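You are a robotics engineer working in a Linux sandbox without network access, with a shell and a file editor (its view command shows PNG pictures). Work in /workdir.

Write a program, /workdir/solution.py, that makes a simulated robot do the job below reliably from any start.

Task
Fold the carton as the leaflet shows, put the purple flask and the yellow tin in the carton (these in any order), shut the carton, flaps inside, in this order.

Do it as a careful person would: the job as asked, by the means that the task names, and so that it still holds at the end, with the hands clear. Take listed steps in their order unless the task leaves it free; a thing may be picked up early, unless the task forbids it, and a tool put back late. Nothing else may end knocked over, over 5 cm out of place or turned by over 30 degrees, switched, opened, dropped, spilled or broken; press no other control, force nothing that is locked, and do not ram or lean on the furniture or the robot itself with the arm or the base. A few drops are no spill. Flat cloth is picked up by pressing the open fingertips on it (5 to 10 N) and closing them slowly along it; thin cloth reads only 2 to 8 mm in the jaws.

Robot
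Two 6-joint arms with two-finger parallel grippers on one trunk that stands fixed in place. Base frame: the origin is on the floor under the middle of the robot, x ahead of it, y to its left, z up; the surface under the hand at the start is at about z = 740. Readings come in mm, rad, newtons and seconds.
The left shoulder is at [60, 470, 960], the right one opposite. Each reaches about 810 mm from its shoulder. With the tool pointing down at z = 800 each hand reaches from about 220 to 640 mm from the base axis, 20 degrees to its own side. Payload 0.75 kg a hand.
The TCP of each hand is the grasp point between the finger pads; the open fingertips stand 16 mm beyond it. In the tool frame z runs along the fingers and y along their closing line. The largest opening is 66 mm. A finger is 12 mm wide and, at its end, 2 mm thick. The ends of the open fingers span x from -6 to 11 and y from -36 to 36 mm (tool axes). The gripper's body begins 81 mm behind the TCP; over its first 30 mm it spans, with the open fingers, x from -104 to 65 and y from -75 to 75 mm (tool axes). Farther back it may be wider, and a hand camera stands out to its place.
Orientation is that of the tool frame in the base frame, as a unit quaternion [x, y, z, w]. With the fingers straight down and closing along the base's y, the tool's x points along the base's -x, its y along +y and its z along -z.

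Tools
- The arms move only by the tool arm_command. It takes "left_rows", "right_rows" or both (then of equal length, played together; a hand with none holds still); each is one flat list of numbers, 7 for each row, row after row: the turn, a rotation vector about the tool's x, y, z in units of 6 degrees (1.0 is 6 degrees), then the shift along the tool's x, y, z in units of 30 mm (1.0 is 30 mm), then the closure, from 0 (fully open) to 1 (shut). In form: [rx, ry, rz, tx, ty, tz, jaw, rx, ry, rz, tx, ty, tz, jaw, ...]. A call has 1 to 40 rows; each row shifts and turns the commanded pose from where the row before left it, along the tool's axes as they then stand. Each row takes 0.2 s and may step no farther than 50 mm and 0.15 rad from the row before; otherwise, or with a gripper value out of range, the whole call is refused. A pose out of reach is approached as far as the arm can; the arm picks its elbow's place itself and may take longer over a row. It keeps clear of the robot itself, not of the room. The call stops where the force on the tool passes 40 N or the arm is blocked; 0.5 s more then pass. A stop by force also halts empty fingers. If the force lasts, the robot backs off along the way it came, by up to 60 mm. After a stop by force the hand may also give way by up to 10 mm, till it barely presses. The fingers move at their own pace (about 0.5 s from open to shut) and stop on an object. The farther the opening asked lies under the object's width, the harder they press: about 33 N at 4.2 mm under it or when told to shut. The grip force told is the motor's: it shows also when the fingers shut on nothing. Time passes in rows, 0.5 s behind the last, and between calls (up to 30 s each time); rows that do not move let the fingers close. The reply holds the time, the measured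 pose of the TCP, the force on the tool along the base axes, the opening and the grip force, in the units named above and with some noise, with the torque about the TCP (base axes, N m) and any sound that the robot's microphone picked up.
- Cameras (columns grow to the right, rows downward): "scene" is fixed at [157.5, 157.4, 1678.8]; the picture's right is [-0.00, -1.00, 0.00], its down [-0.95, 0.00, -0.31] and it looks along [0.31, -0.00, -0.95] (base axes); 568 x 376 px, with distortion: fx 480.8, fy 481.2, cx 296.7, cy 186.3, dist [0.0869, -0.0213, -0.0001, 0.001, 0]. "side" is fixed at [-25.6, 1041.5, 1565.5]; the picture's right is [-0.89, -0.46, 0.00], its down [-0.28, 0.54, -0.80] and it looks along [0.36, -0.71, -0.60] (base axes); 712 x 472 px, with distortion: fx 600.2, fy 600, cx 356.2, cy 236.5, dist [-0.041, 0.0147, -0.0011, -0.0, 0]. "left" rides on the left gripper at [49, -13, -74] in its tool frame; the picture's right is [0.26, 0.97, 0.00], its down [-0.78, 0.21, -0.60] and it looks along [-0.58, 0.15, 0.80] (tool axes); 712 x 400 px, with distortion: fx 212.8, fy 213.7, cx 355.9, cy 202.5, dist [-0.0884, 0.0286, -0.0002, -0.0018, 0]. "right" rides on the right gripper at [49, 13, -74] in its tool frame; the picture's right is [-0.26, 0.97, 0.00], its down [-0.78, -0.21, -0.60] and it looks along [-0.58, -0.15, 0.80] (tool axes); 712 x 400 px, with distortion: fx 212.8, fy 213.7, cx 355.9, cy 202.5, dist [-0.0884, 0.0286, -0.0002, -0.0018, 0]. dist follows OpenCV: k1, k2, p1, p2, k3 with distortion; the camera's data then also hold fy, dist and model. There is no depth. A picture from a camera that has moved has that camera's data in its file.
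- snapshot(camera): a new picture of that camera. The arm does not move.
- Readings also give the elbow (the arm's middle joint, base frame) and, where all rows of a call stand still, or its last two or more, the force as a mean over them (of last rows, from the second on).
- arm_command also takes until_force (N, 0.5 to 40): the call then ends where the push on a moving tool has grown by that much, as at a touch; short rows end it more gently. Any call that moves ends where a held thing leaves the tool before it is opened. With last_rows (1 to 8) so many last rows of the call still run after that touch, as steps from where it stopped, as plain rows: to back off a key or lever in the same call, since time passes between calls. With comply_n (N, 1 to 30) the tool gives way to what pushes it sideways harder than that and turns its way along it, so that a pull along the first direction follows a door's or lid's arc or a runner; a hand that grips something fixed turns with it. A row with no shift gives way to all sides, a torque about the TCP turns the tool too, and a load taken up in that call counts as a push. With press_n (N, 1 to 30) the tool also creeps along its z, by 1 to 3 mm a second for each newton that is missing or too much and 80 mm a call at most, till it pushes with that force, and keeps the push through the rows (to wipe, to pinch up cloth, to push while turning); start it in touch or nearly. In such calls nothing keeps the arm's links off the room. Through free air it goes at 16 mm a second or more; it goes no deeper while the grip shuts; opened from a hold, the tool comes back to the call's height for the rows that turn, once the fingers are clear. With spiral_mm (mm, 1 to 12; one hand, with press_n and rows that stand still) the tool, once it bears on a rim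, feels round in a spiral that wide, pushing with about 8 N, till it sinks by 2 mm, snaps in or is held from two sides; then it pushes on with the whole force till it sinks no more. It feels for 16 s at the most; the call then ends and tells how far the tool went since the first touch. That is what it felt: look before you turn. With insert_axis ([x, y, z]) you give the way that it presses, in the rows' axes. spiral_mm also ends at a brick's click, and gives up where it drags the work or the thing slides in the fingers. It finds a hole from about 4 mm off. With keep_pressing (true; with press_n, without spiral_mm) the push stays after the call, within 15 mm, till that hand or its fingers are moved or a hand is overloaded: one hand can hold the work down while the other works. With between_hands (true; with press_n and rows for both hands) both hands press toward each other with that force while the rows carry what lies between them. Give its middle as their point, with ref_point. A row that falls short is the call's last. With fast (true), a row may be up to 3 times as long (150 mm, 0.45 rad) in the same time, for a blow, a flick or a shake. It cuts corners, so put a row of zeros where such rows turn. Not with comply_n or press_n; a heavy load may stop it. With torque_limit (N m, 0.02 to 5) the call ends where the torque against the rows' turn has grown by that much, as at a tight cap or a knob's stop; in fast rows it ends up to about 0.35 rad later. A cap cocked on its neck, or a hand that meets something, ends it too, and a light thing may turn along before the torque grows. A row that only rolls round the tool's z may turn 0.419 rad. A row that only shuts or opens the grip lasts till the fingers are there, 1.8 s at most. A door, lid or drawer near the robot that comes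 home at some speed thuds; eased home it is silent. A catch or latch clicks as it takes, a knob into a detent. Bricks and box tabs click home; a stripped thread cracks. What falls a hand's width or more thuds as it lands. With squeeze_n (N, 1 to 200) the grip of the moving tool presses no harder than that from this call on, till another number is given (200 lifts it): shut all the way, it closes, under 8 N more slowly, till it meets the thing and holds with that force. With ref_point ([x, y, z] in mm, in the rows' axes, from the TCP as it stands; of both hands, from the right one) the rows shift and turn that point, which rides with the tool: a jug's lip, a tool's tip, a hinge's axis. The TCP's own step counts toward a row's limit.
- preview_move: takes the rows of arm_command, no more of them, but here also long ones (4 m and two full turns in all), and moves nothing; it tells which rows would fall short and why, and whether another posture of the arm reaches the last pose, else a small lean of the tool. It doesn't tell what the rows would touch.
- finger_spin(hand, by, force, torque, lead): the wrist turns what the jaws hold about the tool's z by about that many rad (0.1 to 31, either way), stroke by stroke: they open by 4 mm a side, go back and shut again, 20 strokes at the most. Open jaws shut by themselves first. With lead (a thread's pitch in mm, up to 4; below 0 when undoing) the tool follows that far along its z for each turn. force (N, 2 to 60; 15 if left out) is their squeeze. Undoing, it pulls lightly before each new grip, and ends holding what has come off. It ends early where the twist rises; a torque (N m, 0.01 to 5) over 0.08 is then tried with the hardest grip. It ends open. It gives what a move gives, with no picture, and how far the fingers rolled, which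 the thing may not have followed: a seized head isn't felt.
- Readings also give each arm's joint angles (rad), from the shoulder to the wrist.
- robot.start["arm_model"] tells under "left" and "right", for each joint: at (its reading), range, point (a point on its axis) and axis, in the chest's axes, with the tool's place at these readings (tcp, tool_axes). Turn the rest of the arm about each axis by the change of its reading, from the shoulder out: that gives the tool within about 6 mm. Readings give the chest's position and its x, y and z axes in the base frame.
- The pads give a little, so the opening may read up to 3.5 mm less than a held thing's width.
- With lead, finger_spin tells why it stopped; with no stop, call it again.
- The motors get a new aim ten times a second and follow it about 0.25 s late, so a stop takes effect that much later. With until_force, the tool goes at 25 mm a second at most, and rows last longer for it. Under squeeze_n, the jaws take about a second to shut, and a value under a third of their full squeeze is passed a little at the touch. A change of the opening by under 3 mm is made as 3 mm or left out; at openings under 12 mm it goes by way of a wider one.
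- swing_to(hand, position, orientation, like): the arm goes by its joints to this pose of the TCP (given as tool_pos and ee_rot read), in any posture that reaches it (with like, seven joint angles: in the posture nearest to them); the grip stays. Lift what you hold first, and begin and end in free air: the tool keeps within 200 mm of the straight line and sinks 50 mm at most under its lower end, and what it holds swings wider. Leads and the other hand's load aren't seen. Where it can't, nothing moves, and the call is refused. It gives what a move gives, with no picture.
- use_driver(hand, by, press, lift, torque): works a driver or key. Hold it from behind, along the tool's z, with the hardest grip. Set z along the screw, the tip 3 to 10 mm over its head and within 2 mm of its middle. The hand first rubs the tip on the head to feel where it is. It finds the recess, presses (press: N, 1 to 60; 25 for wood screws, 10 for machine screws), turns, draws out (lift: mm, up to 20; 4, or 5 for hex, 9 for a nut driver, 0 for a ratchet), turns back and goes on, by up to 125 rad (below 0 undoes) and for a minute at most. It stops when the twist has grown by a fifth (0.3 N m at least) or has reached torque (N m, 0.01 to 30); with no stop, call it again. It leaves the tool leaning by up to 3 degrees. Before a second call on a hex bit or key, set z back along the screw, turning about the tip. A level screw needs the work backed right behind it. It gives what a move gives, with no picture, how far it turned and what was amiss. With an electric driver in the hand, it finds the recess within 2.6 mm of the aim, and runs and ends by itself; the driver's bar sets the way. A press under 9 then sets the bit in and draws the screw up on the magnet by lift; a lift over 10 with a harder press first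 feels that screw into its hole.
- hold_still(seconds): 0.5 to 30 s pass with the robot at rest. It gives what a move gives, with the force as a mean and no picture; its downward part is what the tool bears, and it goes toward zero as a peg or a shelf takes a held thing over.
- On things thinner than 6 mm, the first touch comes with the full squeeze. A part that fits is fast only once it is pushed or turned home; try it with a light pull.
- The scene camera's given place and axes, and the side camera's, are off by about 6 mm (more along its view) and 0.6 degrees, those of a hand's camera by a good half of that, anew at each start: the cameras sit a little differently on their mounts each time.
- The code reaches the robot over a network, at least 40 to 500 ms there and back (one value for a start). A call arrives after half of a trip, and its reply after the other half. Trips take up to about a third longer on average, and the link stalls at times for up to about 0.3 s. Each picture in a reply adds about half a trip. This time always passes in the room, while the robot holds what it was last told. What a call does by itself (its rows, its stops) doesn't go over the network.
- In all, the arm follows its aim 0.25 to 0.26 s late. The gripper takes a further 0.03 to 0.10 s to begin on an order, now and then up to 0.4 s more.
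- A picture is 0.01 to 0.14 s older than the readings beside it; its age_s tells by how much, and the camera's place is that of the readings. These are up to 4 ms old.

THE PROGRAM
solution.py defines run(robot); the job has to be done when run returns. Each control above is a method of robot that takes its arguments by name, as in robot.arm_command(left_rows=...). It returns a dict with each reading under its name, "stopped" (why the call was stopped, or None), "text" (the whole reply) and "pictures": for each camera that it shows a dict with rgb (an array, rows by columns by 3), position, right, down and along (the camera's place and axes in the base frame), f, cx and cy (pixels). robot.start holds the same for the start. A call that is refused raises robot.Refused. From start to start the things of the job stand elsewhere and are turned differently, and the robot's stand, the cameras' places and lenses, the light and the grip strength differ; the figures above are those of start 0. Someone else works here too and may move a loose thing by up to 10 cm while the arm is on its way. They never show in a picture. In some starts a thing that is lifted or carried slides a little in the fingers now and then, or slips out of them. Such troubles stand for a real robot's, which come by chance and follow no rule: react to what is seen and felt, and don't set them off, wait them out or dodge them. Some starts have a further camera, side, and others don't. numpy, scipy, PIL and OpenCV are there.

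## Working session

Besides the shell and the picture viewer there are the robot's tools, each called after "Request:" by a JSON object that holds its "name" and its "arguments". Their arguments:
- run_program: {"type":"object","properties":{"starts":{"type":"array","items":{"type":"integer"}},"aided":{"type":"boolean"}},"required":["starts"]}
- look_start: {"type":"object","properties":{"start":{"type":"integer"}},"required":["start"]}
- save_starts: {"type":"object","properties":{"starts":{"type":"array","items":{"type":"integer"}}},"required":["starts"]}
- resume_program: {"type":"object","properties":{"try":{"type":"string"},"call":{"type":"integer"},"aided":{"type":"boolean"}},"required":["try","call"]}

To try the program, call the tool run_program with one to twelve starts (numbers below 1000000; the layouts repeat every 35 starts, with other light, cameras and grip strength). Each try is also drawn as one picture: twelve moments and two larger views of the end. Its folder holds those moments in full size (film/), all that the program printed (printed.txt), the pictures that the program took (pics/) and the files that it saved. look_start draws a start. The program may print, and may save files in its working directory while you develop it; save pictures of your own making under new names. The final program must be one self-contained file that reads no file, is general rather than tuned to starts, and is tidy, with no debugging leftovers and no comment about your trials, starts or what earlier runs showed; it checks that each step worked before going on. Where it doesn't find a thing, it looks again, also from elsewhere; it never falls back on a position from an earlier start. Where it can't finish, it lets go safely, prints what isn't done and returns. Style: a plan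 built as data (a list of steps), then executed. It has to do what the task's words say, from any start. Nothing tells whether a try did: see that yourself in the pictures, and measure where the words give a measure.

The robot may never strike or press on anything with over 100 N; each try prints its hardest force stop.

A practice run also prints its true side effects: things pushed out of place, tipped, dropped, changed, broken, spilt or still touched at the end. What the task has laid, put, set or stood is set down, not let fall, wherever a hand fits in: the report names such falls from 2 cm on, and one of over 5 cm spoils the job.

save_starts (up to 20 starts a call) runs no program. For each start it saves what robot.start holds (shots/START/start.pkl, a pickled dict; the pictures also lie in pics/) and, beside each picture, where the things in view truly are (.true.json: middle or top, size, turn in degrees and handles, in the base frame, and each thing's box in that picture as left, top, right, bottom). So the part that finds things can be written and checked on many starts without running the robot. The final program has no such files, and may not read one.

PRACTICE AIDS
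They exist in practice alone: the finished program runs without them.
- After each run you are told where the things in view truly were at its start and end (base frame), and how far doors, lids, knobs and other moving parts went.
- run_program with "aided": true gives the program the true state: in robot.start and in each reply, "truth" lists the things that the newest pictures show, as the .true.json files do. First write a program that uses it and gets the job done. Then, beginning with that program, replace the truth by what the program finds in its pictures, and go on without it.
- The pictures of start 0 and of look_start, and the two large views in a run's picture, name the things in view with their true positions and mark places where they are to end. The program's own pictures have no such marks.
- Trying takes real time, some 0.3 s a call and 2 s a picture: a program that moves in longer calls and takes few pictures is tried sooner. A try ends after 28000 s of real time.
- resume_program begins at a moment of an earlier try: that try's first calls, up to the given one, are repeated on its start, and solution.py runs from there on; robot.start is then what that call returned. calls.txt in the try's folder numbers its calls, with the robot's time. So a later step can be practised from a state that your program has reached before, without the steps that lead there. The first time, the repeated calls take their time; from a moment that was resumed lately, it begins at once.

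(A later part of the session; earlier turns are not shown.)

```bash
cd /workdir; wc -l src/*.py; cat dev/b.sh; cat src/1_base.py src/2_things.py
```

```text
   84 src/1_base.py
   93 src/2_things.py
  220 src/3_vision.py
  235 src/4_arm.py
  139 src/5_eyes.py
  226 src/6_hands.py
  509 src/7_job.py
   62 src/8_plan.py
 1568 total
#!/bin/bash
# dev build: b.sh [LAST] [TRUE_ANGLES] [RESUME] [extra.py]
cd /workdir; { cat src/[1-9]_*.py; echo "LAST, TRUE_ANGLES, RESUME = ${1:-99}, ${2:-False}, ${3:-None}"; cat dev/kit.py $4; } > solution.py; python3 -m py_compile solution.py
"""Folds a mailer carton, puts the purple flask and the yellow tin in it and shuts it.

Lengths are in mm, forces in N and angles in degrees, but for the joints' (rad). In the carton's own frame the
origin lies under the middle of its floor, Y points to the lid and X across, away from the robot.
"""
import copy
import math
import re
from collections import namedtuple

import cv2
import numpy as np
from scipy.optimize import least_squares
from scipy.spatial.transform import Rotation as Rot

X, Y, Z = np.eye(3)
TABLE = 740.0


class Trouble(Exception):
    """A step did not go as it should."""


def expect(condition, complaint):
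    if not condition:
        raise Trouble(complaint)


# ---------------------------------------------------------------- geometry

def sin(angle):
    return np.sin(np.radians(angle))


def cos(angle):
    return np.cos(np.radians(angle))


def unit(v):
    return np.asarray(v, float) / np.linalg.norm(v)


def spun(vector):
    return cv2.Rodrigues(np.asarray(vector, float))[0]


def rot(axis, angle):
    return spun(unit(axis) * math.radians(angle))


def rotvec(R):
    return Rot.from_matrix(R).as_rotvec()


def squared_up(R):
    u, _, vt = np.linalg.svd(R)
    return u @ vt


def wrapped(angle):
    return (angle + 180) % 360 - 180


class Frame:
    """A place and heading on the table; called with points of its own, it gives them in the base frame."""

    def __init__(self, x, y, yaw=0.0):
        self.x, self.y, self.yaw = x, y, wrapped(yaw)
        self.origin, self.R = np.array([x, y, TABLE]), rot(Z, yaw)

    def __call__(self, *P):
        return self.origin + np.array(P[0] if len(P) == 1 else P, float) @ self.R.T

    def local(self, P):
        return (P - self.origin) @ self.R

    def moved(self, dx, dy, dyaw=0.0):
        return Frame(self.x + dx, self.y + dy, self.yaw + dyaw)

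    def toward(self, other, share):
        return self.moved(*share * np.array([other.x - self.x, other.y - self.y, wrapped(other.yaw - self.yaw)]))

    def off(self, other):
        return math.hypot(other.x - self.x, other.y - self.y), abs(wrapped(other.yaw - self.yaw))


# ---------------------------------------------------------------- the things' shapes

THICK = 2.8
HALF = THICK / 2

# An upright prism, hinged on its parent at a crease through point, from which it extends along way.
Part = namedtuple('Part', 'outline parent point way low high', defaults=(None, None, None, 0.0, THICK))


def mirrored(*half):
    return list(half) + [(-x, y) for x, y in reversed(half)]


def blank():
    parts = {
        'base': Part(mirrored((81.5, -74), (81.5, 74))),
        'front': Part(mirrored((81.5, -112), (81.5, -74)), 'base', -74 * Y, -Y),
        'top': Part(mirrored((79, -119), (79, -112)), 'front', -112 * Y, -Y),
        'inner': Part(mirrored((28, -154), (29, -157.5), (61, -157.5), (62, -154), (76, -154), (78.5, -119)),
                      'top', -119 * Y, -Y),
        'back': Part(mirrored((81.5, 74), (81.5, 112)), 'base', 74 * Y, Y),
        'lid': Part(mirrored((77, 112), (77, 250)), 'back', 112 * Y, Y),
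        'flap': Part(mirrored((73, 250), (61, 280)), 'lid', 250 * Y, Y),
    }
    for s, where in ((1, 'far'), (-1, 'near')):
        def flipped(*points):
            return [(s * x, y) for x, y in points]
        side = where + ' side'
        parts[side] = Part(flipped((81.5, -71), (119.5, -71), (119.5, 71), (81.5, 71)), 'base', 81.5 * s * X, s * X)
        parts[where + ' front ear'] = Part(
            flipped((84.5, -118.5), (107.5, -118.5), (118, -99), (118, -71), (84.5, -71)), side, -71 * Y, -Y)
        parts[where + ' back ear'] = Part(
            flipped((84.5, 117), (107.5, 117), (118, 98), (118, 71), (84.5, 71)), side, 71 * Y, Y)
        parts[where + ' wing'] = Part(
            flipped((77, 119), (85, 122.5), (92, 129), (99, 139), (106.5, 153), (106.5, 231), (77, 244)),
            'lid', 77 * s * X, s * X)
    return parts


FLASK = {'body': Part(mirrored((18, -31), (21, -28), (21, 27), (17, 31)), high=26),
         'cap': Part(mirrored((9, 31), (9, 56)), low=6, high=20)}
TIN = {'body': Part([(26.5 * cos(a), 26.5 * sin(a)) for a in range(0, 360, 15)], high=26)}


class Thing:
    """Hinged prisms with a place on the table, their outlines kept as close-set points."""

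    def __init__(self, name, parts):
        self.name, self.parts = name, parts
        self.frame, self.angles = None, dict.fromkeys(parts, 0.0)
        rows = []
        for k, part in enumerate(parts.values()):
            corners = np.array(part.outline, float)
            for a, b in zip(corners, np.roll(corners, -1, 0)):
                n = max(1, round(np.linalg.norm(b - a) / 4))
                rows += [(k, i > 0 or n == 1, *a + (b - a) * i / n, *unit(b - a), part.low, part.high) for i in range(n)]
        rows = np.array(rows)
        self.owner, self.plain = rows[:, 0].astype(int), rows[:, 1] > 0
        self.flat = np.array([rows[:, [2, 3, 6]], rows[:, [2, 3, 7]], np.c_[rows[:, 2:4] + rows[:, 4:6], rows[:, 6]]])

    def borne_by(self, *names):
        """Tells for each point whether it moves with one of these hinges."""
        names = set(names)
        for name, part in self.parts.items():
            if part.parent in names:
                names.add(name)
        return np.array([name in names for name in self.parts])[self.owner]

    def shape(self, angles=None):
        """The points of the lower faces, of the upper faces and a step along the outline, in the thing's frame."""
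        angles, placed = {**self.angles, **(angles or {})}, {}
        for name, part in self.parts.items():
            R, t = placed.get(part.parent, (np.eye(3), np.zeros(3)))
            if part.parent:
                T = spun(math.radians(angles[name]) * np.array([part.way[1], -part.way[0], 0]))
                pivot = part.point + HALF * Z
                R, t = R @ T, t + R @ (pivot - T @ pivot)
            placed[name] = R, t
        R, t = (np.array(v)[self.owner] for v in zip(*placed.values()))
        return np.einsum('nij,knj->kni', R, self.flat) + t

    def draw(self, uv, size, chosen=None):
        """The mask of the parts whose lower and upper outlines lie at these pixels."""
        mask = np.zeros(size, np.uint8)
        for k, part in enumerate(self.parts.values()):
            own = self.owner == k
            if chosen is None or chosen[own][0]:
                for s in np.linspace(0, 1, 2 + int((part.high - part.low) / 6)):
                    outline = np.clip(uv[0, own] * (1 - s) + uv[1, own] * s, -3000, 3000)
                    cv2.fillPoly(mask, [np.round(outline * 8).astype(np.int32)], 1, shift=3)
        return mask
```

```bash
cd /workdir; cat src/4_arm.py src/5_eyes.py
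```

```text
# ---------------------------------------------------------------- the arms

HANDS = ('left', 'right')
JOINTS = [0, 1, 3, 4, 5, 6]
OPENING = 66.0
TIP = np.array([2.5, 0, 16])
FINGER = np.array([(x, y, z) for z, xs, ys in ((16, (-3, 8), (0, 2)), (-50, (-15, 22), (-3, 38)), (-75, (-25, 22), (-5, 45)))
                   for x in xs for y in ys], float)

# Per joint: stiffness (N m/rad), sag under the arm's weight (rad/N m), the friction's dead band (rad, and rad/N m),
# the give that the readings miss (rad/N m) and the load's share in turning the friction round.
STIFF = np.array([150, 265, 240, 55, 90, 15.])
SAG = np.array([0, 2.4, 1.5, 5, 2, 0]) / 1000
BAND = np.array([3, 8, 4, 3, 4.6, 3.8]) / 1000
BAND_LOAD = np.array([0, 1.2, 1, 0, 0, 0]) / 1000
FLEX = np.radians([0, -.025, .06, .1, .05, 0])
GIVE = np.array([1, 1, 1.5, 2, 2, 2]) / 1000


def attitude(toward, tilt, camera):
    """The tool leans by tilt from straight down, its fingers toward one way, its camera on another side."""
    z = unit(toward) * sin(tilt) - Z * cos(tilt)
    x = unit(camera - z * np.dot(camera, z))
    return np.column_stack([x, np.cross(z, x), z])


def fingertip(R, way, gap=OPENING):
    """The inner edge of the end of that finger which lies toward way, in the tool's frame."""
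    return TIP + np.sign(R[:, 1] @ way) * gap / 2 * Y


class Chain:
    """An arm's kinematics."""

    def __init__(self, model, chest):
        self.at = np.array(model['at'])[JOINTS]
        self.range = np.array(model['range'])[JOINTS]
        self.point = np.array(model['point'])[JOINTS] + chest
        self.axis = np.array([unit(model['axis'][j]) for j in JOINTS])
        self.tcp = np.array(model['tcp']) + chest
        self.R = squared_up(np.array(model['tool_axes']).T)

    def forward(self, q):
        """The tool's place and axes, its Jacobian and a point of each joint."""
        R, t, points, axes = np.eye(3), np.zeros(3), np.empty((6, 3)), np.empty((6, 3))
        for j in range(6):
            points[j], axes[j] = R @ self.point[j] + t, R @ self.axis[j]
            R = R @ spun(self.axis[j] * (q[j] - self.at[j]))
            t = points[j] - R @ self.point[j]
        p = R @ self.tcp + t
        return p, R @ self.R, np.vstack([np.cross(axes, p - points).T, axes.T]), points

    def inverse(self, p, R, q):
        scale = np.array([1, 1, 1, 200, 200, 200.])
        for _ in range(60):
            p1, R1, J, _ = self.forward(q)
            miss = np.r_[p - p1, cv2.Rodrigues(R @ R1.T)[0].ravel()] * scale
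            if np.linalg.norm(miss) < .02:
                break
            J = J * scale[:, None]
            step = np.linalg.solve(J.T @ J + 20 * np.eye(6), J.T @ miss)
            q = np.clip(q + step / max(1, np.abs(step).max() / .3), *self.range.T)
        return q, np.linalg.norm(miss)

    def weight(self, q):
        """The torques (N m) that the arm's own weight puts on its joints."""
        _, R, J, points = self.forward(q)
        shoulder, elbow, wrist = points[[1, 2, 4]]
        places = np.array([shoulder, shoulder + .74 * (elbow - shoulder), elbow + .35 * (wrist - elbow),
                           elbow + .84 * (wrist - elbow), wrist + R[:, 2] * 47, wrist + R[:, 2] * 95 - R[:, 0] * 12])
        masses = np.array([0, .8, .79, .32, .41, .75])[:, None]
        moment = np.cumsum((masses * places)[::-1], 0)[::-1] - np.cumsum(masses[::-1], 0)[::-1] * points
        return -9.81e-3 * (J[3] * moment[:, 1] - J[4] * moment[:, 0])


class Arm:
    """Turns wishes for a point of the tool (place, force) into rows, allowing for sag, friction and give."""

    def __init__(self, name, start):
        self.name, self.side = name, 1 if name == 'left' else -1
        self.chain = Chain(start['arm_model'][name], np.array(start['chest position']))
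        self.calibrated, self.offset, self.way, self.wrench, self.load = np.zeros((5, 6))
        self.tip, self.gap, self.clench, self.rows = TIP, OPENING, OPENING, []
        (p, R), (eye, axes) = self.read(start), View.given(start['pictures'][name])
        self.given_mount = self.mount = R.T @ (eye - p), axes @ R
        self.aim, self.sent = self.q, (p, R, 0)

    def read(self, reply):
        p, R = np.array(reply[self.name + '_tool_pos']), Rot.from_quat(reply[self.name + '_ee_rot']).as_matrix()
        self.q = self.chain.inverse(p, R, np.array(reply[self.name + '_joint angles'])[JOINTS])[0]
        self.opening = reply[self.name + '_opening']
        return p, R

    def pose(self, q):
        return self.chain.forward(q + self.offset + FLEX * self.chain.weight(q))[:3]

    def wish(self):
        p, R, _ = self.pose(self.aim)
        return p + R @ self.tip

    def stretch(self, P, R):
        """How far from its shoulder, seen from above, the wrist is when the fingertips are at P."""
        return np.linalg.norm((P - 216 * R[:, 2] - self.chain.point[1])[..., :2], axis=-1)

    def solve(self, p, R, q):
        q, miss = self.chain.inverse(p, R, q + self.offset)
        q = q - self.offset
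        return q - FLEX * self.chain.weight(q), miss

    def posture(self, p, R):
        way = p - 200 * R[:, 2] - self.chain.point[1]
        waist = -self.side * math.atan2(way[1], way[0])
        found = [self.solve(p, R, np.array([waist, .5, 1.5, a, .9, b])) for a in (-.8, .8) for b in (-1.5, 1.5)]
        return min([q for q, miss in found if miss < 1 and q[4] > 0], key=lambda q: abs(q[3]) + .3 * abs(q[5]), default=None)

    def jaw(self):
        return np.clip(1 - min(self.gap, self.clench) / OPENING, 0, 1)

    def row(self, q, gap, wrench):
        _, R, J, _ = self.chain.forward(q)
        g = self.chain.weight(q)
        load = J.T @ np.r_[wrench[:3] / 1000, wrench[3:] + np.cross(R @ self.tip, wrench[:3]) / 1000]
        self.way = np.clip(self.way + (q - self.aim + GIVE * (load - self.load)) / .0007, -1, 1)
        self.aim, self.gap, self.wrench, self.load = q, gap, wrench, load
        p1, R1 = self.chain.forward(q - SAG * g + (BAND + BAND_LOAD * np.abs(g)) * self.way + load / STIFF)[:2]
        p0, R0, _ = self.rows[-1] if self.rows else self.sent
        spin = rotvec(R0.T @ R1)
        n = int(max(np.linalg.norm(spin) / .145, np.linalg.norm(p1 - p0) / 48)) + 1
        self.rows += [(p0 + (p1 - p0) * s, R0 @ spun(spin * s), self.jaw()) for s in np.arange(1, n + 1) / n]

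    def to(self, P=None, R=None, tip=None, gap=None, force=None, twist=0.0, step=20, rows=1):
        """Queues a straight move of the tool's point tip to P, the force on the work changing evenly."""
        p0, R0, _ = self.pose(self.aim)
        tip0, gap0, wrench0 = self.tip, self.gap, self.wrench
        gap = gap0 if gap is None else gap
        if tip is None:
            tip = tip0 * [1, (gap + 1e-6) / (gap0 + 1e-6), 1]
        else:
            tip0 = np.array(tip, float) * [1, (gap0 + 1e-6) / (gap + 1e-6), 1]
        P0 = p0 + R0 @ tip0
        P, R = P0 if P is None else P, R0 if R is None else R
        wrench = wrench0 if force is None else np.r_[force, 0, 0, twist]
        spin = rotvec(R0.T @ R)
        n = math.ceil(max(rows, np.linalg.norm(P - P0) / step, np.linalg.norm(spin) / .08,
                          np.linalg.norm(wrench - wrench0) / 4) - 1e-6)
        for s in np.arange(1, n + 1) / n:
            Rk, self.tip = R0 @ spun(spin * s), tip0 + (tip - tip0) * s
            q, miss = self.solve(P0 + (P - P0) * s - Rk @ self.tip, Rk, self.aim)
            expect(miss < 1, f'the {self.name} hand cannot reach {P.round()}')
            self.row(q, gap0 + (gap - gap0) * s, wrench0 + (wrench - wrench0) * s)

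    def swing(self, P, R, tip=TIP, gap=OPENING):
        """Queues a move through free air along which the joints turn evenly."""
        self.tip = np.array(tip, float)
        q0, q1 = self.aim, self.posture(P - R @ self.tip, R)
        expect(q1 is not None, f'the {self.name} hand cannot reach {P.round()}')
        n = math.ceil(max(1, np.abs((q1 - q0) / [.07, .07, .08, .12, .12, .12]).max()))
        for s in np.arange(1, n + 1) / n:
            self.row(q0 + (q1 - q0) * s, gap, np.zeros(6))

    def wait(self, rows):
        self.rows += [(*(self.rows[-1] if self.rows else self.sent)[:2], self.jaw())] * rows

    def encode(self, rows):
        flat = []
        for p, R, jaw in rows:
            p0, R0, _ = self.sent
            flat += [*np.degrees(rotvec(R0.T @ R)) / 6, *R0.T @ (p - p0) / 30, jaw]
            self.sent = p, R, jaw
        return [float(v) for v in flat]


class Rig:
    """Both arms and the link to the robot."""

    def __init__(self, robot):
        self.robot, self.clicks = robot, 0
        self.arms = [Arm(name, robot.start) for name in HANDS]

    def listen(self, reply):
        self.clicks += len(re.findall(r'\bclick\b', reply['text']))
        return reply

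    def read(self, reply):
        self.listen(reply)
        for arm in self.arms:
            arm.read(reply)

    def command(self, arm, p, R):
        """Makes this the pose that the arm's next rows count from."""
        arm.sent = p, R, arm.jaw()
        self.read(self.robot.swing_to(hand=arm.name, position=p.tolist(), orientation=Rot.from_matrix(R).as_quat().tolist(),
                                      like=np.insert(arm.q, 2, 0).tolist()))

    def anchor(self):
        """Drops what is queued and starts afresh from where the hands are."""
        for arm in self.arms:
            arm.aim, arm.rows = arm.q, []
            arm.way, arm.wrench, arm.load = np.zeros((3, 6))
            self.command(arm, *arm.chain.forward(arm.q - SAG * arm.chain.weight(arm.q))[:2])

    def align(self):
        n = max(len(arm.rows) for arm in self.arms)
        for arm in self.arms:
            arm.wait(n - len(arm.rows))
        return n

    def play(self, carrying=False, **options):
        """Sends the queued rows. Card that gives way in the jaws stops a call; the rest is then sent again."""
        moving = [arm for arm in self.arms if arm.rows]
        n, first, rows = self.align(), 0, {}
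        for arm in self.arms:
            rows[arm], arm.rows = arm.rows, []
        while first < n:
            reply = self.robot.arm_command(
                **{arm.name + '_rows': arm.encode(rows[arm][first:first + 40]) for arm in moving}, **options)
            self.read(reply)
            if 'left the tool' in (reply['stopped'] or '') and not carrying:
                first += max(int(re.search(r'row (\d+)', reply['text'])[1]) - 1, 1)
                for arm in self.arms:
                    self.command(arm, *rows[arm][first - 1][:2])
            else:
                expect(not reply['stopped'], f"a move was cut short: {reply['stopped']}")
                expect('out of reach' not in reply['text'], 'a move went out of reach')
                first += 40

    def pause(self, seconds):
        self.play()
        self.read(self.robot.hold_still(seconds=seconds))

    def picture(self, camera):
        self.play()
        return self.listen(self.robot.snapshot(camera=camera))['pictures'][camera]


# ---------------------------------------------------------------- keeping track of things

SLACK = np.radians([.2, .2, .25, .35, .3, .7])
CORNER = np.array([7.3, OPENING / 2, 16])

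# One picture of the flat blank: the joints, and the camera's pose in the carton's frame with its covariance.
Sighting = namedtuple('Sighting', 'arm q view p R covariance')


def eye_jacobian(arm, q):
    _, R, J = arm.pose(q)
    return np.vstack([J[:3] + np.cross(J[3:].T, R @ arm.mount[0]).T, J[3:]])


def finger_corners(arm, views):
    """Where a corner of each open fingertip lies in this hand's pictures."""
    background, lens = np.max([view.rgb[..., 1] for view in views], 0), views[0].placed(*arm.given_mount)
    found = []
    for mirror in ([1, 1, 1], [1, -1, 1]):
        corner, *edges = lens.project((CORNER + [[0, 0, 0], [-5, 0, 0], [1, 1.5, -5]]) * mirror)
        uv = corner + np.dstack(np.meshgrid(*[np.arange(-32, 32, .25)] * 2))
        patch = sample(background, uv)
        _, labels, stats, _ = cv2.connectedComponentsWithStats((patch < np.percentile(patch, [2, 70]).mean()).astype(np.uint8))
        finger = uv[labels == 1 + stats[1:, cv2.CC_STAT_AREA].argmax()]
        found.append(finger[(finger @ sum(unit(corner - edge) for edge in edges)).argmax()])
    return np.array(found)


def calibrate(arms, sightings, guess):
    """Finds the joints' offsets, the cameras' mounts and the blank's place that best explain the sightings."""
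    doubt = np.r_[np.tile(np.r_[np.radians([1.2, .8, .8, 2.5, 1.2, 2.5]), [3.5] * 3, [.006] * 3], 2), 15, 15, 1.5]
    views = {arm: [s.view for s in sightings if s.arm is arm] for arm in arms}
    corners = {arm: finger_corners(arm, views[arm]) for arm in arms}
    bent, weights = [s.q + FLEX * s.arm.chain.weight(s.q) for s in sightings], []
    for s in sightings:
        J = eye_jacobian(s.arm, s.q) * SLACK * .6
        weights.append(np.linalg.inv(np.linalg.cholesky(.3 * s.covariance + J @ J.T + np.diag([.2] * 3 + [.001] * 3) ** 2)))

    def adopt(z):
        x = z * doubt
        for arm, own in zip(arms, x[:24].reshape(2, 12)):
            arm.calibrated = arm.offset = own[:6]
            arm.mount = arm.given_mount[0] + own[6:9], spun(own[9:]) @ arm.given_mount[1]
        return guess.moved(*x[24:])

    def misses(z):
        frame, parts = adopt(z), [z]
        for s, q, weight in zip(sightings, bent, weights):
            p, R = s.arm.chain.forward(q + s.arm.offset)[:2]
            turn = cv2.Rodrigues(R @ s.arm.mount[1].T @ s.R @ frame.R.T)[0].ravel()
            parts.append(weight @ np.r_[p + R @ s.arm.mount[0] - frame(s.p), turn])
        for arm in arms:
            seen = views[arm][0].placed(*arm.mount).project(CORNER * [[1, 1, 1], [1, -1, 1]])
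            parts.append((seen - corners[arm]).ravel() / .6)
        return np.concatenate(parts)

    best = least_squares(misses, np.zeros(len(doubt)), loss='soft_l1', f_scale=2)
    expect(np.median(abs(best.fun)) < 1.5, 'the pictures of the blank do not agree')
    return adopt(best.x)


class Eyes:
    """Knows where the carton and the things for it are, how far its creases are bent and where the table is free."""

    def __init__(self, rig):
        self.rig, self.twist, self.confirmed = rig, np.zeros(6), False
        self.carton, self.tin, self.flask = Thing('carton', blank()), Thing('yellow tin', TIN), Thing('purple flask', FLASK)
        self.room = Map((150, 750), (-500, 560), 4)
        self.free = np.zeros(self.room.size, bool)

    def fixed_view(self, camera='scene'):
        view = View(self.rig.picture(camera))
        return view.placed(*view.twisted(self.twist)) if camera == 'scene' else view

    def hand_view(self, arm):
        picture = self.rig.picture(arm.name)
        eye, axes = View.given(picture)
        R = axes.T @ arm.given_mount[1]
        arm.q, arm.offset = arm.chain.inverse(eye - R @ arm.given_mount[0], R, arm.q)[0], arm.calibrated
        p, R, _ = arm.pose(arm.q)
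        fingers = [p + ((FINGER + arm.opening / 2 * Y) * [1, s, 1]) @ R.T for s in (1, -1)]
        return View(picture, (p + R @ arm.mount[0], arm.mount[1] @ R.T), fingers)

    def spot(self, view, thing, guess=Frame(450, 0), span=300):
        """Looks for a thing within span of the guess and tells whether it is there."""
        turns, fine = ([0], [0]) if thing is self.tin else (range(0, 360, 6), range(-5, 6))
        if thing is self.carton and thing.frame:
            turns = thing.frame.yaw - guess.yaw + np.arange(-72, 73, 6)
        frame, score = search(view, thing, search(view, thing, guess, span, turns)[0], 8, fine)
        if score > .5:
            thing.frame = frame
            if thing is self.carton:
                self.follow(view, np.zeros((6, 6)), steps=(1, 1, .5, .5))
        return score > .5

    def sight(self, arm):
        """Takes the camera's pose from a picture of the flat blank, if that shows it well."""
        view, doubt = self.hand_view(arm), np.diag([15] * 3 + [.07] * 3)
        frame = search(view, self.carton, self.carton.frame, 40, range(-8, 9, 2))[0]
        found = fit(view, self.carton, frame, doubt, np.zeros(3), steps=(6, 6, 4, 3, 2, 1, 1, .5, .5))
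        if found.agreed > 50 and found.denied < .1 * found.agreed:
            p, R = view.twisted(found.twist)
            return Sighting(arm, arm.q, view, frame.local(p), R @ frame.R, doubt @ found.covariance @ doubt)

    def follow(self, view, camera_doubt, unsure=(), steps=(4, 3, 2, 1, 1, .5)):
        """Brings the carton's place up to date from a view; gives the fit, or None if the view does not show it."""
        bent = {name: 3 for name, angle in self.carton.angles.items() if angle and name not in unsure}
        found = fit(view, self.carton, self.carton.frame, camera_doubt, np.array([4, 4, 1.5]), bent, unsure, steps)
        if found.agreed > 15 and found.denied < .3 * found.agreed and found.frame.off(self.carton.frame)[0] < 12:
            self.carton.frame = found.frame
            return found

    def look(self, arm, *unsure):
        """Finds the carton with a hand's camera, and so also where that hand is; gives the view.

        A view that shows too little of it is passed over only where other cameras have confirmed its place.
        """
        view = self.hand_view(arm)
        found = self.follow(view, eye_jacobian(arm, arm.q) * SLACK, unsure)
        if not found:
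            expect(self.confirmed, f'the {arm.name} camera does not show the carton')
            return view
        arm.offset = arm.calibrated + found.shift * SLACK
        return view.placed(*view.twisted(found.twist))

    def measure(self, view, name, low=0, high=135):
        """Finds how far a crease is bent."""
        self.carton.angles[name] = best_angle(view, self.carton, name, np.arange(low, high + 1, 1.5))
        return self.carton.angles[name]

    def chart(self, view):
        """Adds the bare table that this view shows to the free room, with what the job's own things cover."""
        bare = view.table.copy()
        for thing in (self.carton, self.tin, self.flask):
            bare |= grown(thing.draw(view.project(thing.frame(thing.shape()[:2])), view.size), 5) > 0
        seen = sample(bare, view.project(self.room.points())) > .5
        self.free |= grown(1 - grown(seen, 1), 1) == 0
```

```bash
cd /workdir; cat src/6_hands.py src/8_plan.py
```

```text
# ---------------------------------------------------------------- what the hands can do

class Crease(namedtuple('Crease', 'name point out width stiff', defaults=(4.5,))):
    """A point of a crease and the panel beyond it; stiff is the push at its edge per 100 degrees."""

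    def axes(self, angle):
        return self.out * cos(angle) + Z * sin(angle), Z * cos(angle) - self.out * sin(angle)

    def outside(self, angle, reach):
        """The point of the panel's outer face that far from the crease."""
        along, across = self.axes(angle)
        return self.point + Z * HALF + along * reach - across * HALF


class Hands:
    """Moves that the job's steps are made of."""

    def __init__(self, robot):
        self.rig = Rig(robot)
        self.eyes = Eyes(self.rig)
        self.left, self.right = self.rig.arms
        self.angles = self.eyes.carton.angles

    @property
    def frame(self):
        return self.eyes.carton.frame

    def other(self, arm):
        return self.right if arm is self.left else self.left

    def nearer(self, P):
        return self.left if P[1] > 0 else self.right

    def rise(self, arm, height):
        if arm.wrench.any():
            arm.to(force=[0, 0, 0])
        P = arm.wish()
        if P[2] < TABLE + height - 5:
            arm.to(np.r_[P[:2], TABLE + height], step=15)

    def park(self, *arms):
        """Takes the hands, one after the other, up and out to their own sides."""
        for arm in arms:
            P = np.array([330, arm.side * 470, TABLE + 230])
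            if np.linalg.norm(arm.wish() - P) > 30:
                self.rig.align()
                self.rise(arm, 120)
                arm.swing(P, attitude(X, 0, -X))
        self.rig.align()

    def views(self):
        """Views of the whole work place, for as long as they are asked for: the fixed cameras', then the hands'."""
        self.park(*self.rig.arms)
        for camera in ('scene', 'side'):
            if camera in self.rig.robot.start['pictures']:
                yield self.eyes.fixed_view(camera)
        for x in (330, 440):
            for arm in self.rig.arms:
                arm.swing(np.array([x, arm.side * 90, TABLE + 230]), attitude(X, 18, -X))
                arm.wait(2)
                view = self.eyes.hand_view(arm)
                self.park(arm)
                yield view

    def find(self, *things):
        for view in self.views():
            things = [thing for thing in things if not self.eyes.spot(view, thing)]
            if not things:
                return view
        raise Trouble(f'the {things[0].name} is not to be seen')

    def hover(self, spot, camera=None):
        """Brings the nearer hand's camera over a spot of the carton, the other hand being parked."""
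        arm = self.nearer(self.frame(*spot, 0))
        camera = arm.side * Y if camera is None else camera
        self.rig.align()
        self.rise(arm, 120)
        arm.swing(self.frame(*spot, 135), self.frame.R @ attitude(-camera, 10, camera))
        arm.wait(2)
        return arm

    def inspect(self, spot, names, camera=None):
        """Looks how far these creases are bent; the hands must be off the carton."""
        self.park(self.other(self.nearer(self.frame(*spot, 0))))
        arm = self.hover(spot, camera)
        view = self.eyes.look(arm, *names)
        self.park(arm)
        return [self.eyes.measure(view, name) for name in names]

    def hold(self, arm, spot, tilt=45, gap=OPENING, press=20):
        """Presses both fingertips on the carton, coming from the arm's own side."""
        R = attitude(-arm.side * Y, tilt, arm.side * Y)
        arm.swing(self.frame(*spot, 110), rot(Z, np.clip(self.frame.yaw, -6, 6)) @ R, [8, 0, 16], gap)
        arm.to(self.frame(*spot, 50))
        arm.wait(2)
        self.eyes.look(arm)
        arm.to(self.frame(*spot, 15), rot(Z, np.clip(self.frame.yaw, -6, 6)) @ R)
        arm.to(self.frame(*spot, THICK), step=4)
        arm.to(force=-press * Z)
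        self.rig.align()

    def prise(self, arm, c, camera, peak):
        """Lifts a flat panel a little: one finger pins the card, the other squeezes the edge and the hand rolls."""
        f, out = self.frame, self.frame.R @ c.out
        edge = f(c.outside(0, c.width))

        def hand(roll, gap, way):
            R = f.R @ attitude(c.out, roll, camera)
            return R, fingertip(R, way, gap), gap

        arm.to(edge + 5 * out + 8 * Z, *hand(-5, OPENING, out))
        arm.to(edge + 5 * out, step=4)
        arm.to(force=-4 * Z)
        arm.to(edge, force=-4 * Z - 4 * out, step=2)
        arm.to(force=-18 * Z - 4 * out)
        for k in range(1, 9):
            arm.to(edge, *hand(-5 + .8 * k, OPENING - 3.2 * k, out))
            arm.wait(2)
            self.rig.play(squeeze_n=11)
            gripped = arm.opening > arm.gap + 2.5
            if gripped:
                break
        if gripped:
            pin, lead = c.outside(0, c.width - arm.opening) + Z * THICK, .8 * k - 2.8
            arm.clench = arm.opening - 10
            for angle in np.linspace(0, peak, peak // 6 + 1):
                v = c.outside(angle, c.width) - pin
                roll = math.degrees(math.atan2(v[2], v @ c.out)) + .4 * (angle == 0) + lead
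                arm.to(f(pin), *hand(roll, np.linalg.norm(v), -out), force=-20 * Z - 8 * out, rows=2)
            arm.wait(10)
            self.rig.play()
            gripped = arm.opening > arm.clench + 1.5
        arm.clench = OPENING
        arm.to(gap=min(arm.opening + 3, OPENING), force=-6 * Z, rows=4)
        arm.to(gap=OPENING, rows=4)
        arm.to(edge + 5 * out + (4 + c.width * sin(peak)) * Z, force=[0, 0, 0], tip=hand(0, OPENING, out)[1])
        self.rig.play()
        arm.to(edge + 6 * out + 25 * Z, *hand(-5, OPENING, out))
        arm.wait(2)
        self.rig.play(squeeze_n=200)
        return gripped

    def lift_edge(self, arm, c, camera, peak=30):
        """Comes to a panel's edge and sees to it that a fingertip fits under it."""
        R = self.frame.R @ attitude(c.out, -5, camera)
        arm.swing(self.frame(c.outside(0, c.width + 6) + 100 * Z), R, fingertip(R, self.frame.R @ c.out))
        arm.to(self.frame(c.outside(0, c.width + 6) + 25 * Z))
        arm.wait(2)
        self.eyes.look(arm)
        for _ in range(3):
            if self.angles[c.name] > 8:
                return
            if self.prise(arm, c, camera, peak):
                self.angles[c.name] = 12
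            self.eyes.look(arm)
        expect(self.angles[c.name] > 8, f'the edge of the {c.name} does not come up')

    def sweep(self, arm, c, hand, first, last):
        """Carries a raised panel from one angle to another with a fingertip that comes from under its edge."""
        f, most = self.frame, c.width / 2 - 6
        for angle in np.linspace(first, last, int(abs(last - first) / 7) + 2):
            along, across = c.axes(angle)
            depth = np.interp(angle, [45, 80], [min(c.outside(first, c.width)[2], most), most])
            P = c.outside(angle, c.width) - depth * (Z + c.out * .17 if angle < 80 else along)
            force = c.stiff * angle / 100 * across - np.interp(angle, [10, 40, 75], [5, 4, 0]) * along
            arm.to(f(P), *hand(angle), force=f.R @ force * (last > first), step=6, rows=6 if angle == first < last else 1)

    def overbend(self, arm, c, hand, peak):
        """Bends a raised panel so far past its place, and so long, that it springs back to that place."""
        f, holder, first = self.frame, self.other(arm), min(self.angles[c.name], 60)
        peak += 8 * (first > 30)
        holder.to(force=-20 * Z + 3 * f.R @ c.out)
        arm.to(f(c.outside(0, c.width + 6) + 8 * Z), *hand(first))
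        arm.to(f(c.outside(0, c.width + 4) + Z), step=2)
        self.sweep(arm, c, hand, first, peak)
        self.rig.pause(5)
        self.sweep(arm, c, hand, peak, .55 * peak)
        arm.to(arm.wish() + f.R @ c.out * 6)
        self.rise(arm, 70)
        holder.to(force=-20 * Z)
        self.angles[c.name] = .63 * (peak - 12)
        self.rig.play()

    def open_hand(self, c, camera):
        """For sweep: the outer of the open fingers pushes, the other one stands over the carton."""
        def hand(angle):
            R = self.frame.R @ rot(np.cross(camera, Z), np.interp(angle, [15, 70], [0, 15])) @ attitude(-c.out, 6, camera)
            return R, fingertip(R, self.frame.R @ c.out), OPENING
        return hand

    def shut_hand(self, arm, c, camera):
        """For sweep: the shut fingers push from outside. The hand is first turned that way."""
        def hand(angle):
            R = self.frame.R @ attitude(-c.out, np.interp(angle, [30, 100], [30, 40]), camera)
            return R, TIP, 0
        arm.to(self.frame(c.outside(0, c.width + 12) + 45 * Z))
        arm.swing(self.frame(c.outside(0, c.width + 12) + 40 * Z), *hand(0))
        return hand

    def turn_ear(self, arm, s, peak):
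        """Bends the ear at this arm's end of a side wall (s: 1 for the far one); the other finger backs that wall."""
        t = arm.side

        def pose(angle, wide=0, backed=False):
            R = self.frame.R @ rot(Y, 6 * (s < 0)) @ attitude(-t * Y, 18, -t * Y)
            pivot = np.array([s * np.interp(angle, [90, 130], [86, 82]), t * 71, 22])
            along, across = t * Y * cos(angle) - s * X * sin(angle), -t * Y * sin(angle) - s * X * cos(angle)
            P = pivot + along * (34 - .105 * angle) - across * 7.4 + s * X * (2.5 + wide)
            gap = np.interp(angle, [112, 140], [94, 82.4]) - s * P[0] if angle > 90 else 20 + angle / 9
            gap = 81.5 - s * P[0] if backed else gap
            return self.frame(P), R, fingertip(R, -s * self.frame.R[:, 0], gap), gap

        _, *hand = pose(0, 12)
        arm.swing(self.frame(55 * s, 105 * t, 95), *hand)
        arm.wait(2)
        self.eyes.look(arm)
        arm.to(pose(0, 12)[0] + 40 * Z)
        arm.to(*pose(0, 12), step=12)
        for angle in np.linspace(0, peak, 16):
            arm.to(*pose(angle))
        self.rig.pause(5)
        for angle in (140, 128, 116, 105, 95, 85, 75):
            arm.to(*pose(angle, backed=True), rows=2)
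        self.rise(arm, 80)


# ---------------------------------------------------------------- the plan

Step = namedtuple('Step', 'name action arguments outcome', defaults=((), None))

# The creases that must rest at the least angle after a step, and from where they are seen: over a spot, the camera on a side.
Outcome = namedtuple('Outcome', 'names least spot camera', defaults=(None,))

PLAN = [
    Step('find the blank, the tin and the flask', Job.survey),
    Step('calibrate the hands and cameras', Job.calibrate),
    Step('make room for folding', Job.make_room, (FOR_FAR_SIDE, FOR_EARS, FOR_FRONT, FOR_LID)),
    Step('slide the blank to where its far side is in reach', Job.slide, (FOR_FAR_SIDE,)),
    Step('fold up the far side', Job.fold_side, ('far',), Outcome(['far side'], 75, (0, 0))),
    Step('slide the carton to where its near side is in reach', Job.slide, (FOR_EARS,)),
    Step('fold up the near side', Job.fold_side, ('near',), Outcome(['near side'], 75, (0, 0))),
    Step('turn in the back ears', Job.fold_ears, ('back',), Outcome(['far back ear', 'near back ear'], 75, (0, 71))),
    Step('turn in the front ears', Job.fold_ears, ('front',), Outcome(['far front ear', 'near front ear'], 75, (0, -71))),
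    Step('slide the carton to where its front is in reach', Job.slide, (FOR_FRONT,)),
    Step('bend the inner wall', Job.curl_front, (), Outcome(['top'], 45, (0, -110), -X)),
    Step('raise the front wall and roll it over the ears', Job.close_front, (), Outcome(['front'], 78, (0, -60), -X)),
    Step('lock the tabs', Job.lock_front),
    Step('make room for the lid', Job.make_room, (FOR_LID,)),
    Step('slide the carton to where its lid is in reach', Job.slide, (FOR_LID,)),
    Step("fold the lid's wings", Job.fold_wings, (), Outcome(['far wing', 'near wing'], 86, (0, 190))),
    Step("fold the lid's flap", Job.fold_flap, (), Outcome(['flap'], 38, (0, 230), -X)),
    Step('loosen the back crease', Job.loosen_back, (), Outcome(['back'], 12, (0, 120), -X)),
    Step('put the yellow tin in the carton', Job.stow, ('yellow tin',)),
    Step('put the purple flask in the carton', Job.stow, ('purple flask',)),
    Step('shut the carton, flaps inside', Job.shut, (), Outcome(['lid'], 85, (0, -20))),
]
TRIES = 4


def attempt(job, step):
    """Does a step and checks it; after trouble it frees the hands, looks at the work anew and tries again."""
    for tried in range(TRIES):
        try:
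            job.eyes.confirmed = tried > 1
            if tried:
                job.let_go()
                job.find(job.eyes.carton)
            if not (tried and step.outcome) or job.shortfall(step.outcome):
                step.action(job, *step.arguments)
                shortfall = step.outcome and job.shortfall(step.outcome)
                expect(not shortfall, shortfall)
            job.rig.play()
            return True
        except (Trouble, job.rig.robot.Refused) as trouble:
            print(f'Trouble with "{step.name}": {trouble}')
    return False


def run(robot):
    job = Job(robot)
    for done, step in enumerate(PLAN):
        if not attempt(job, step):
            attempt(job, Step('let go', Job.let_go))
            print('Not done:', '; '.join(step.name for step in PLAN[done:]))
            return
    print('The carton is folded, filled and shut.')
```

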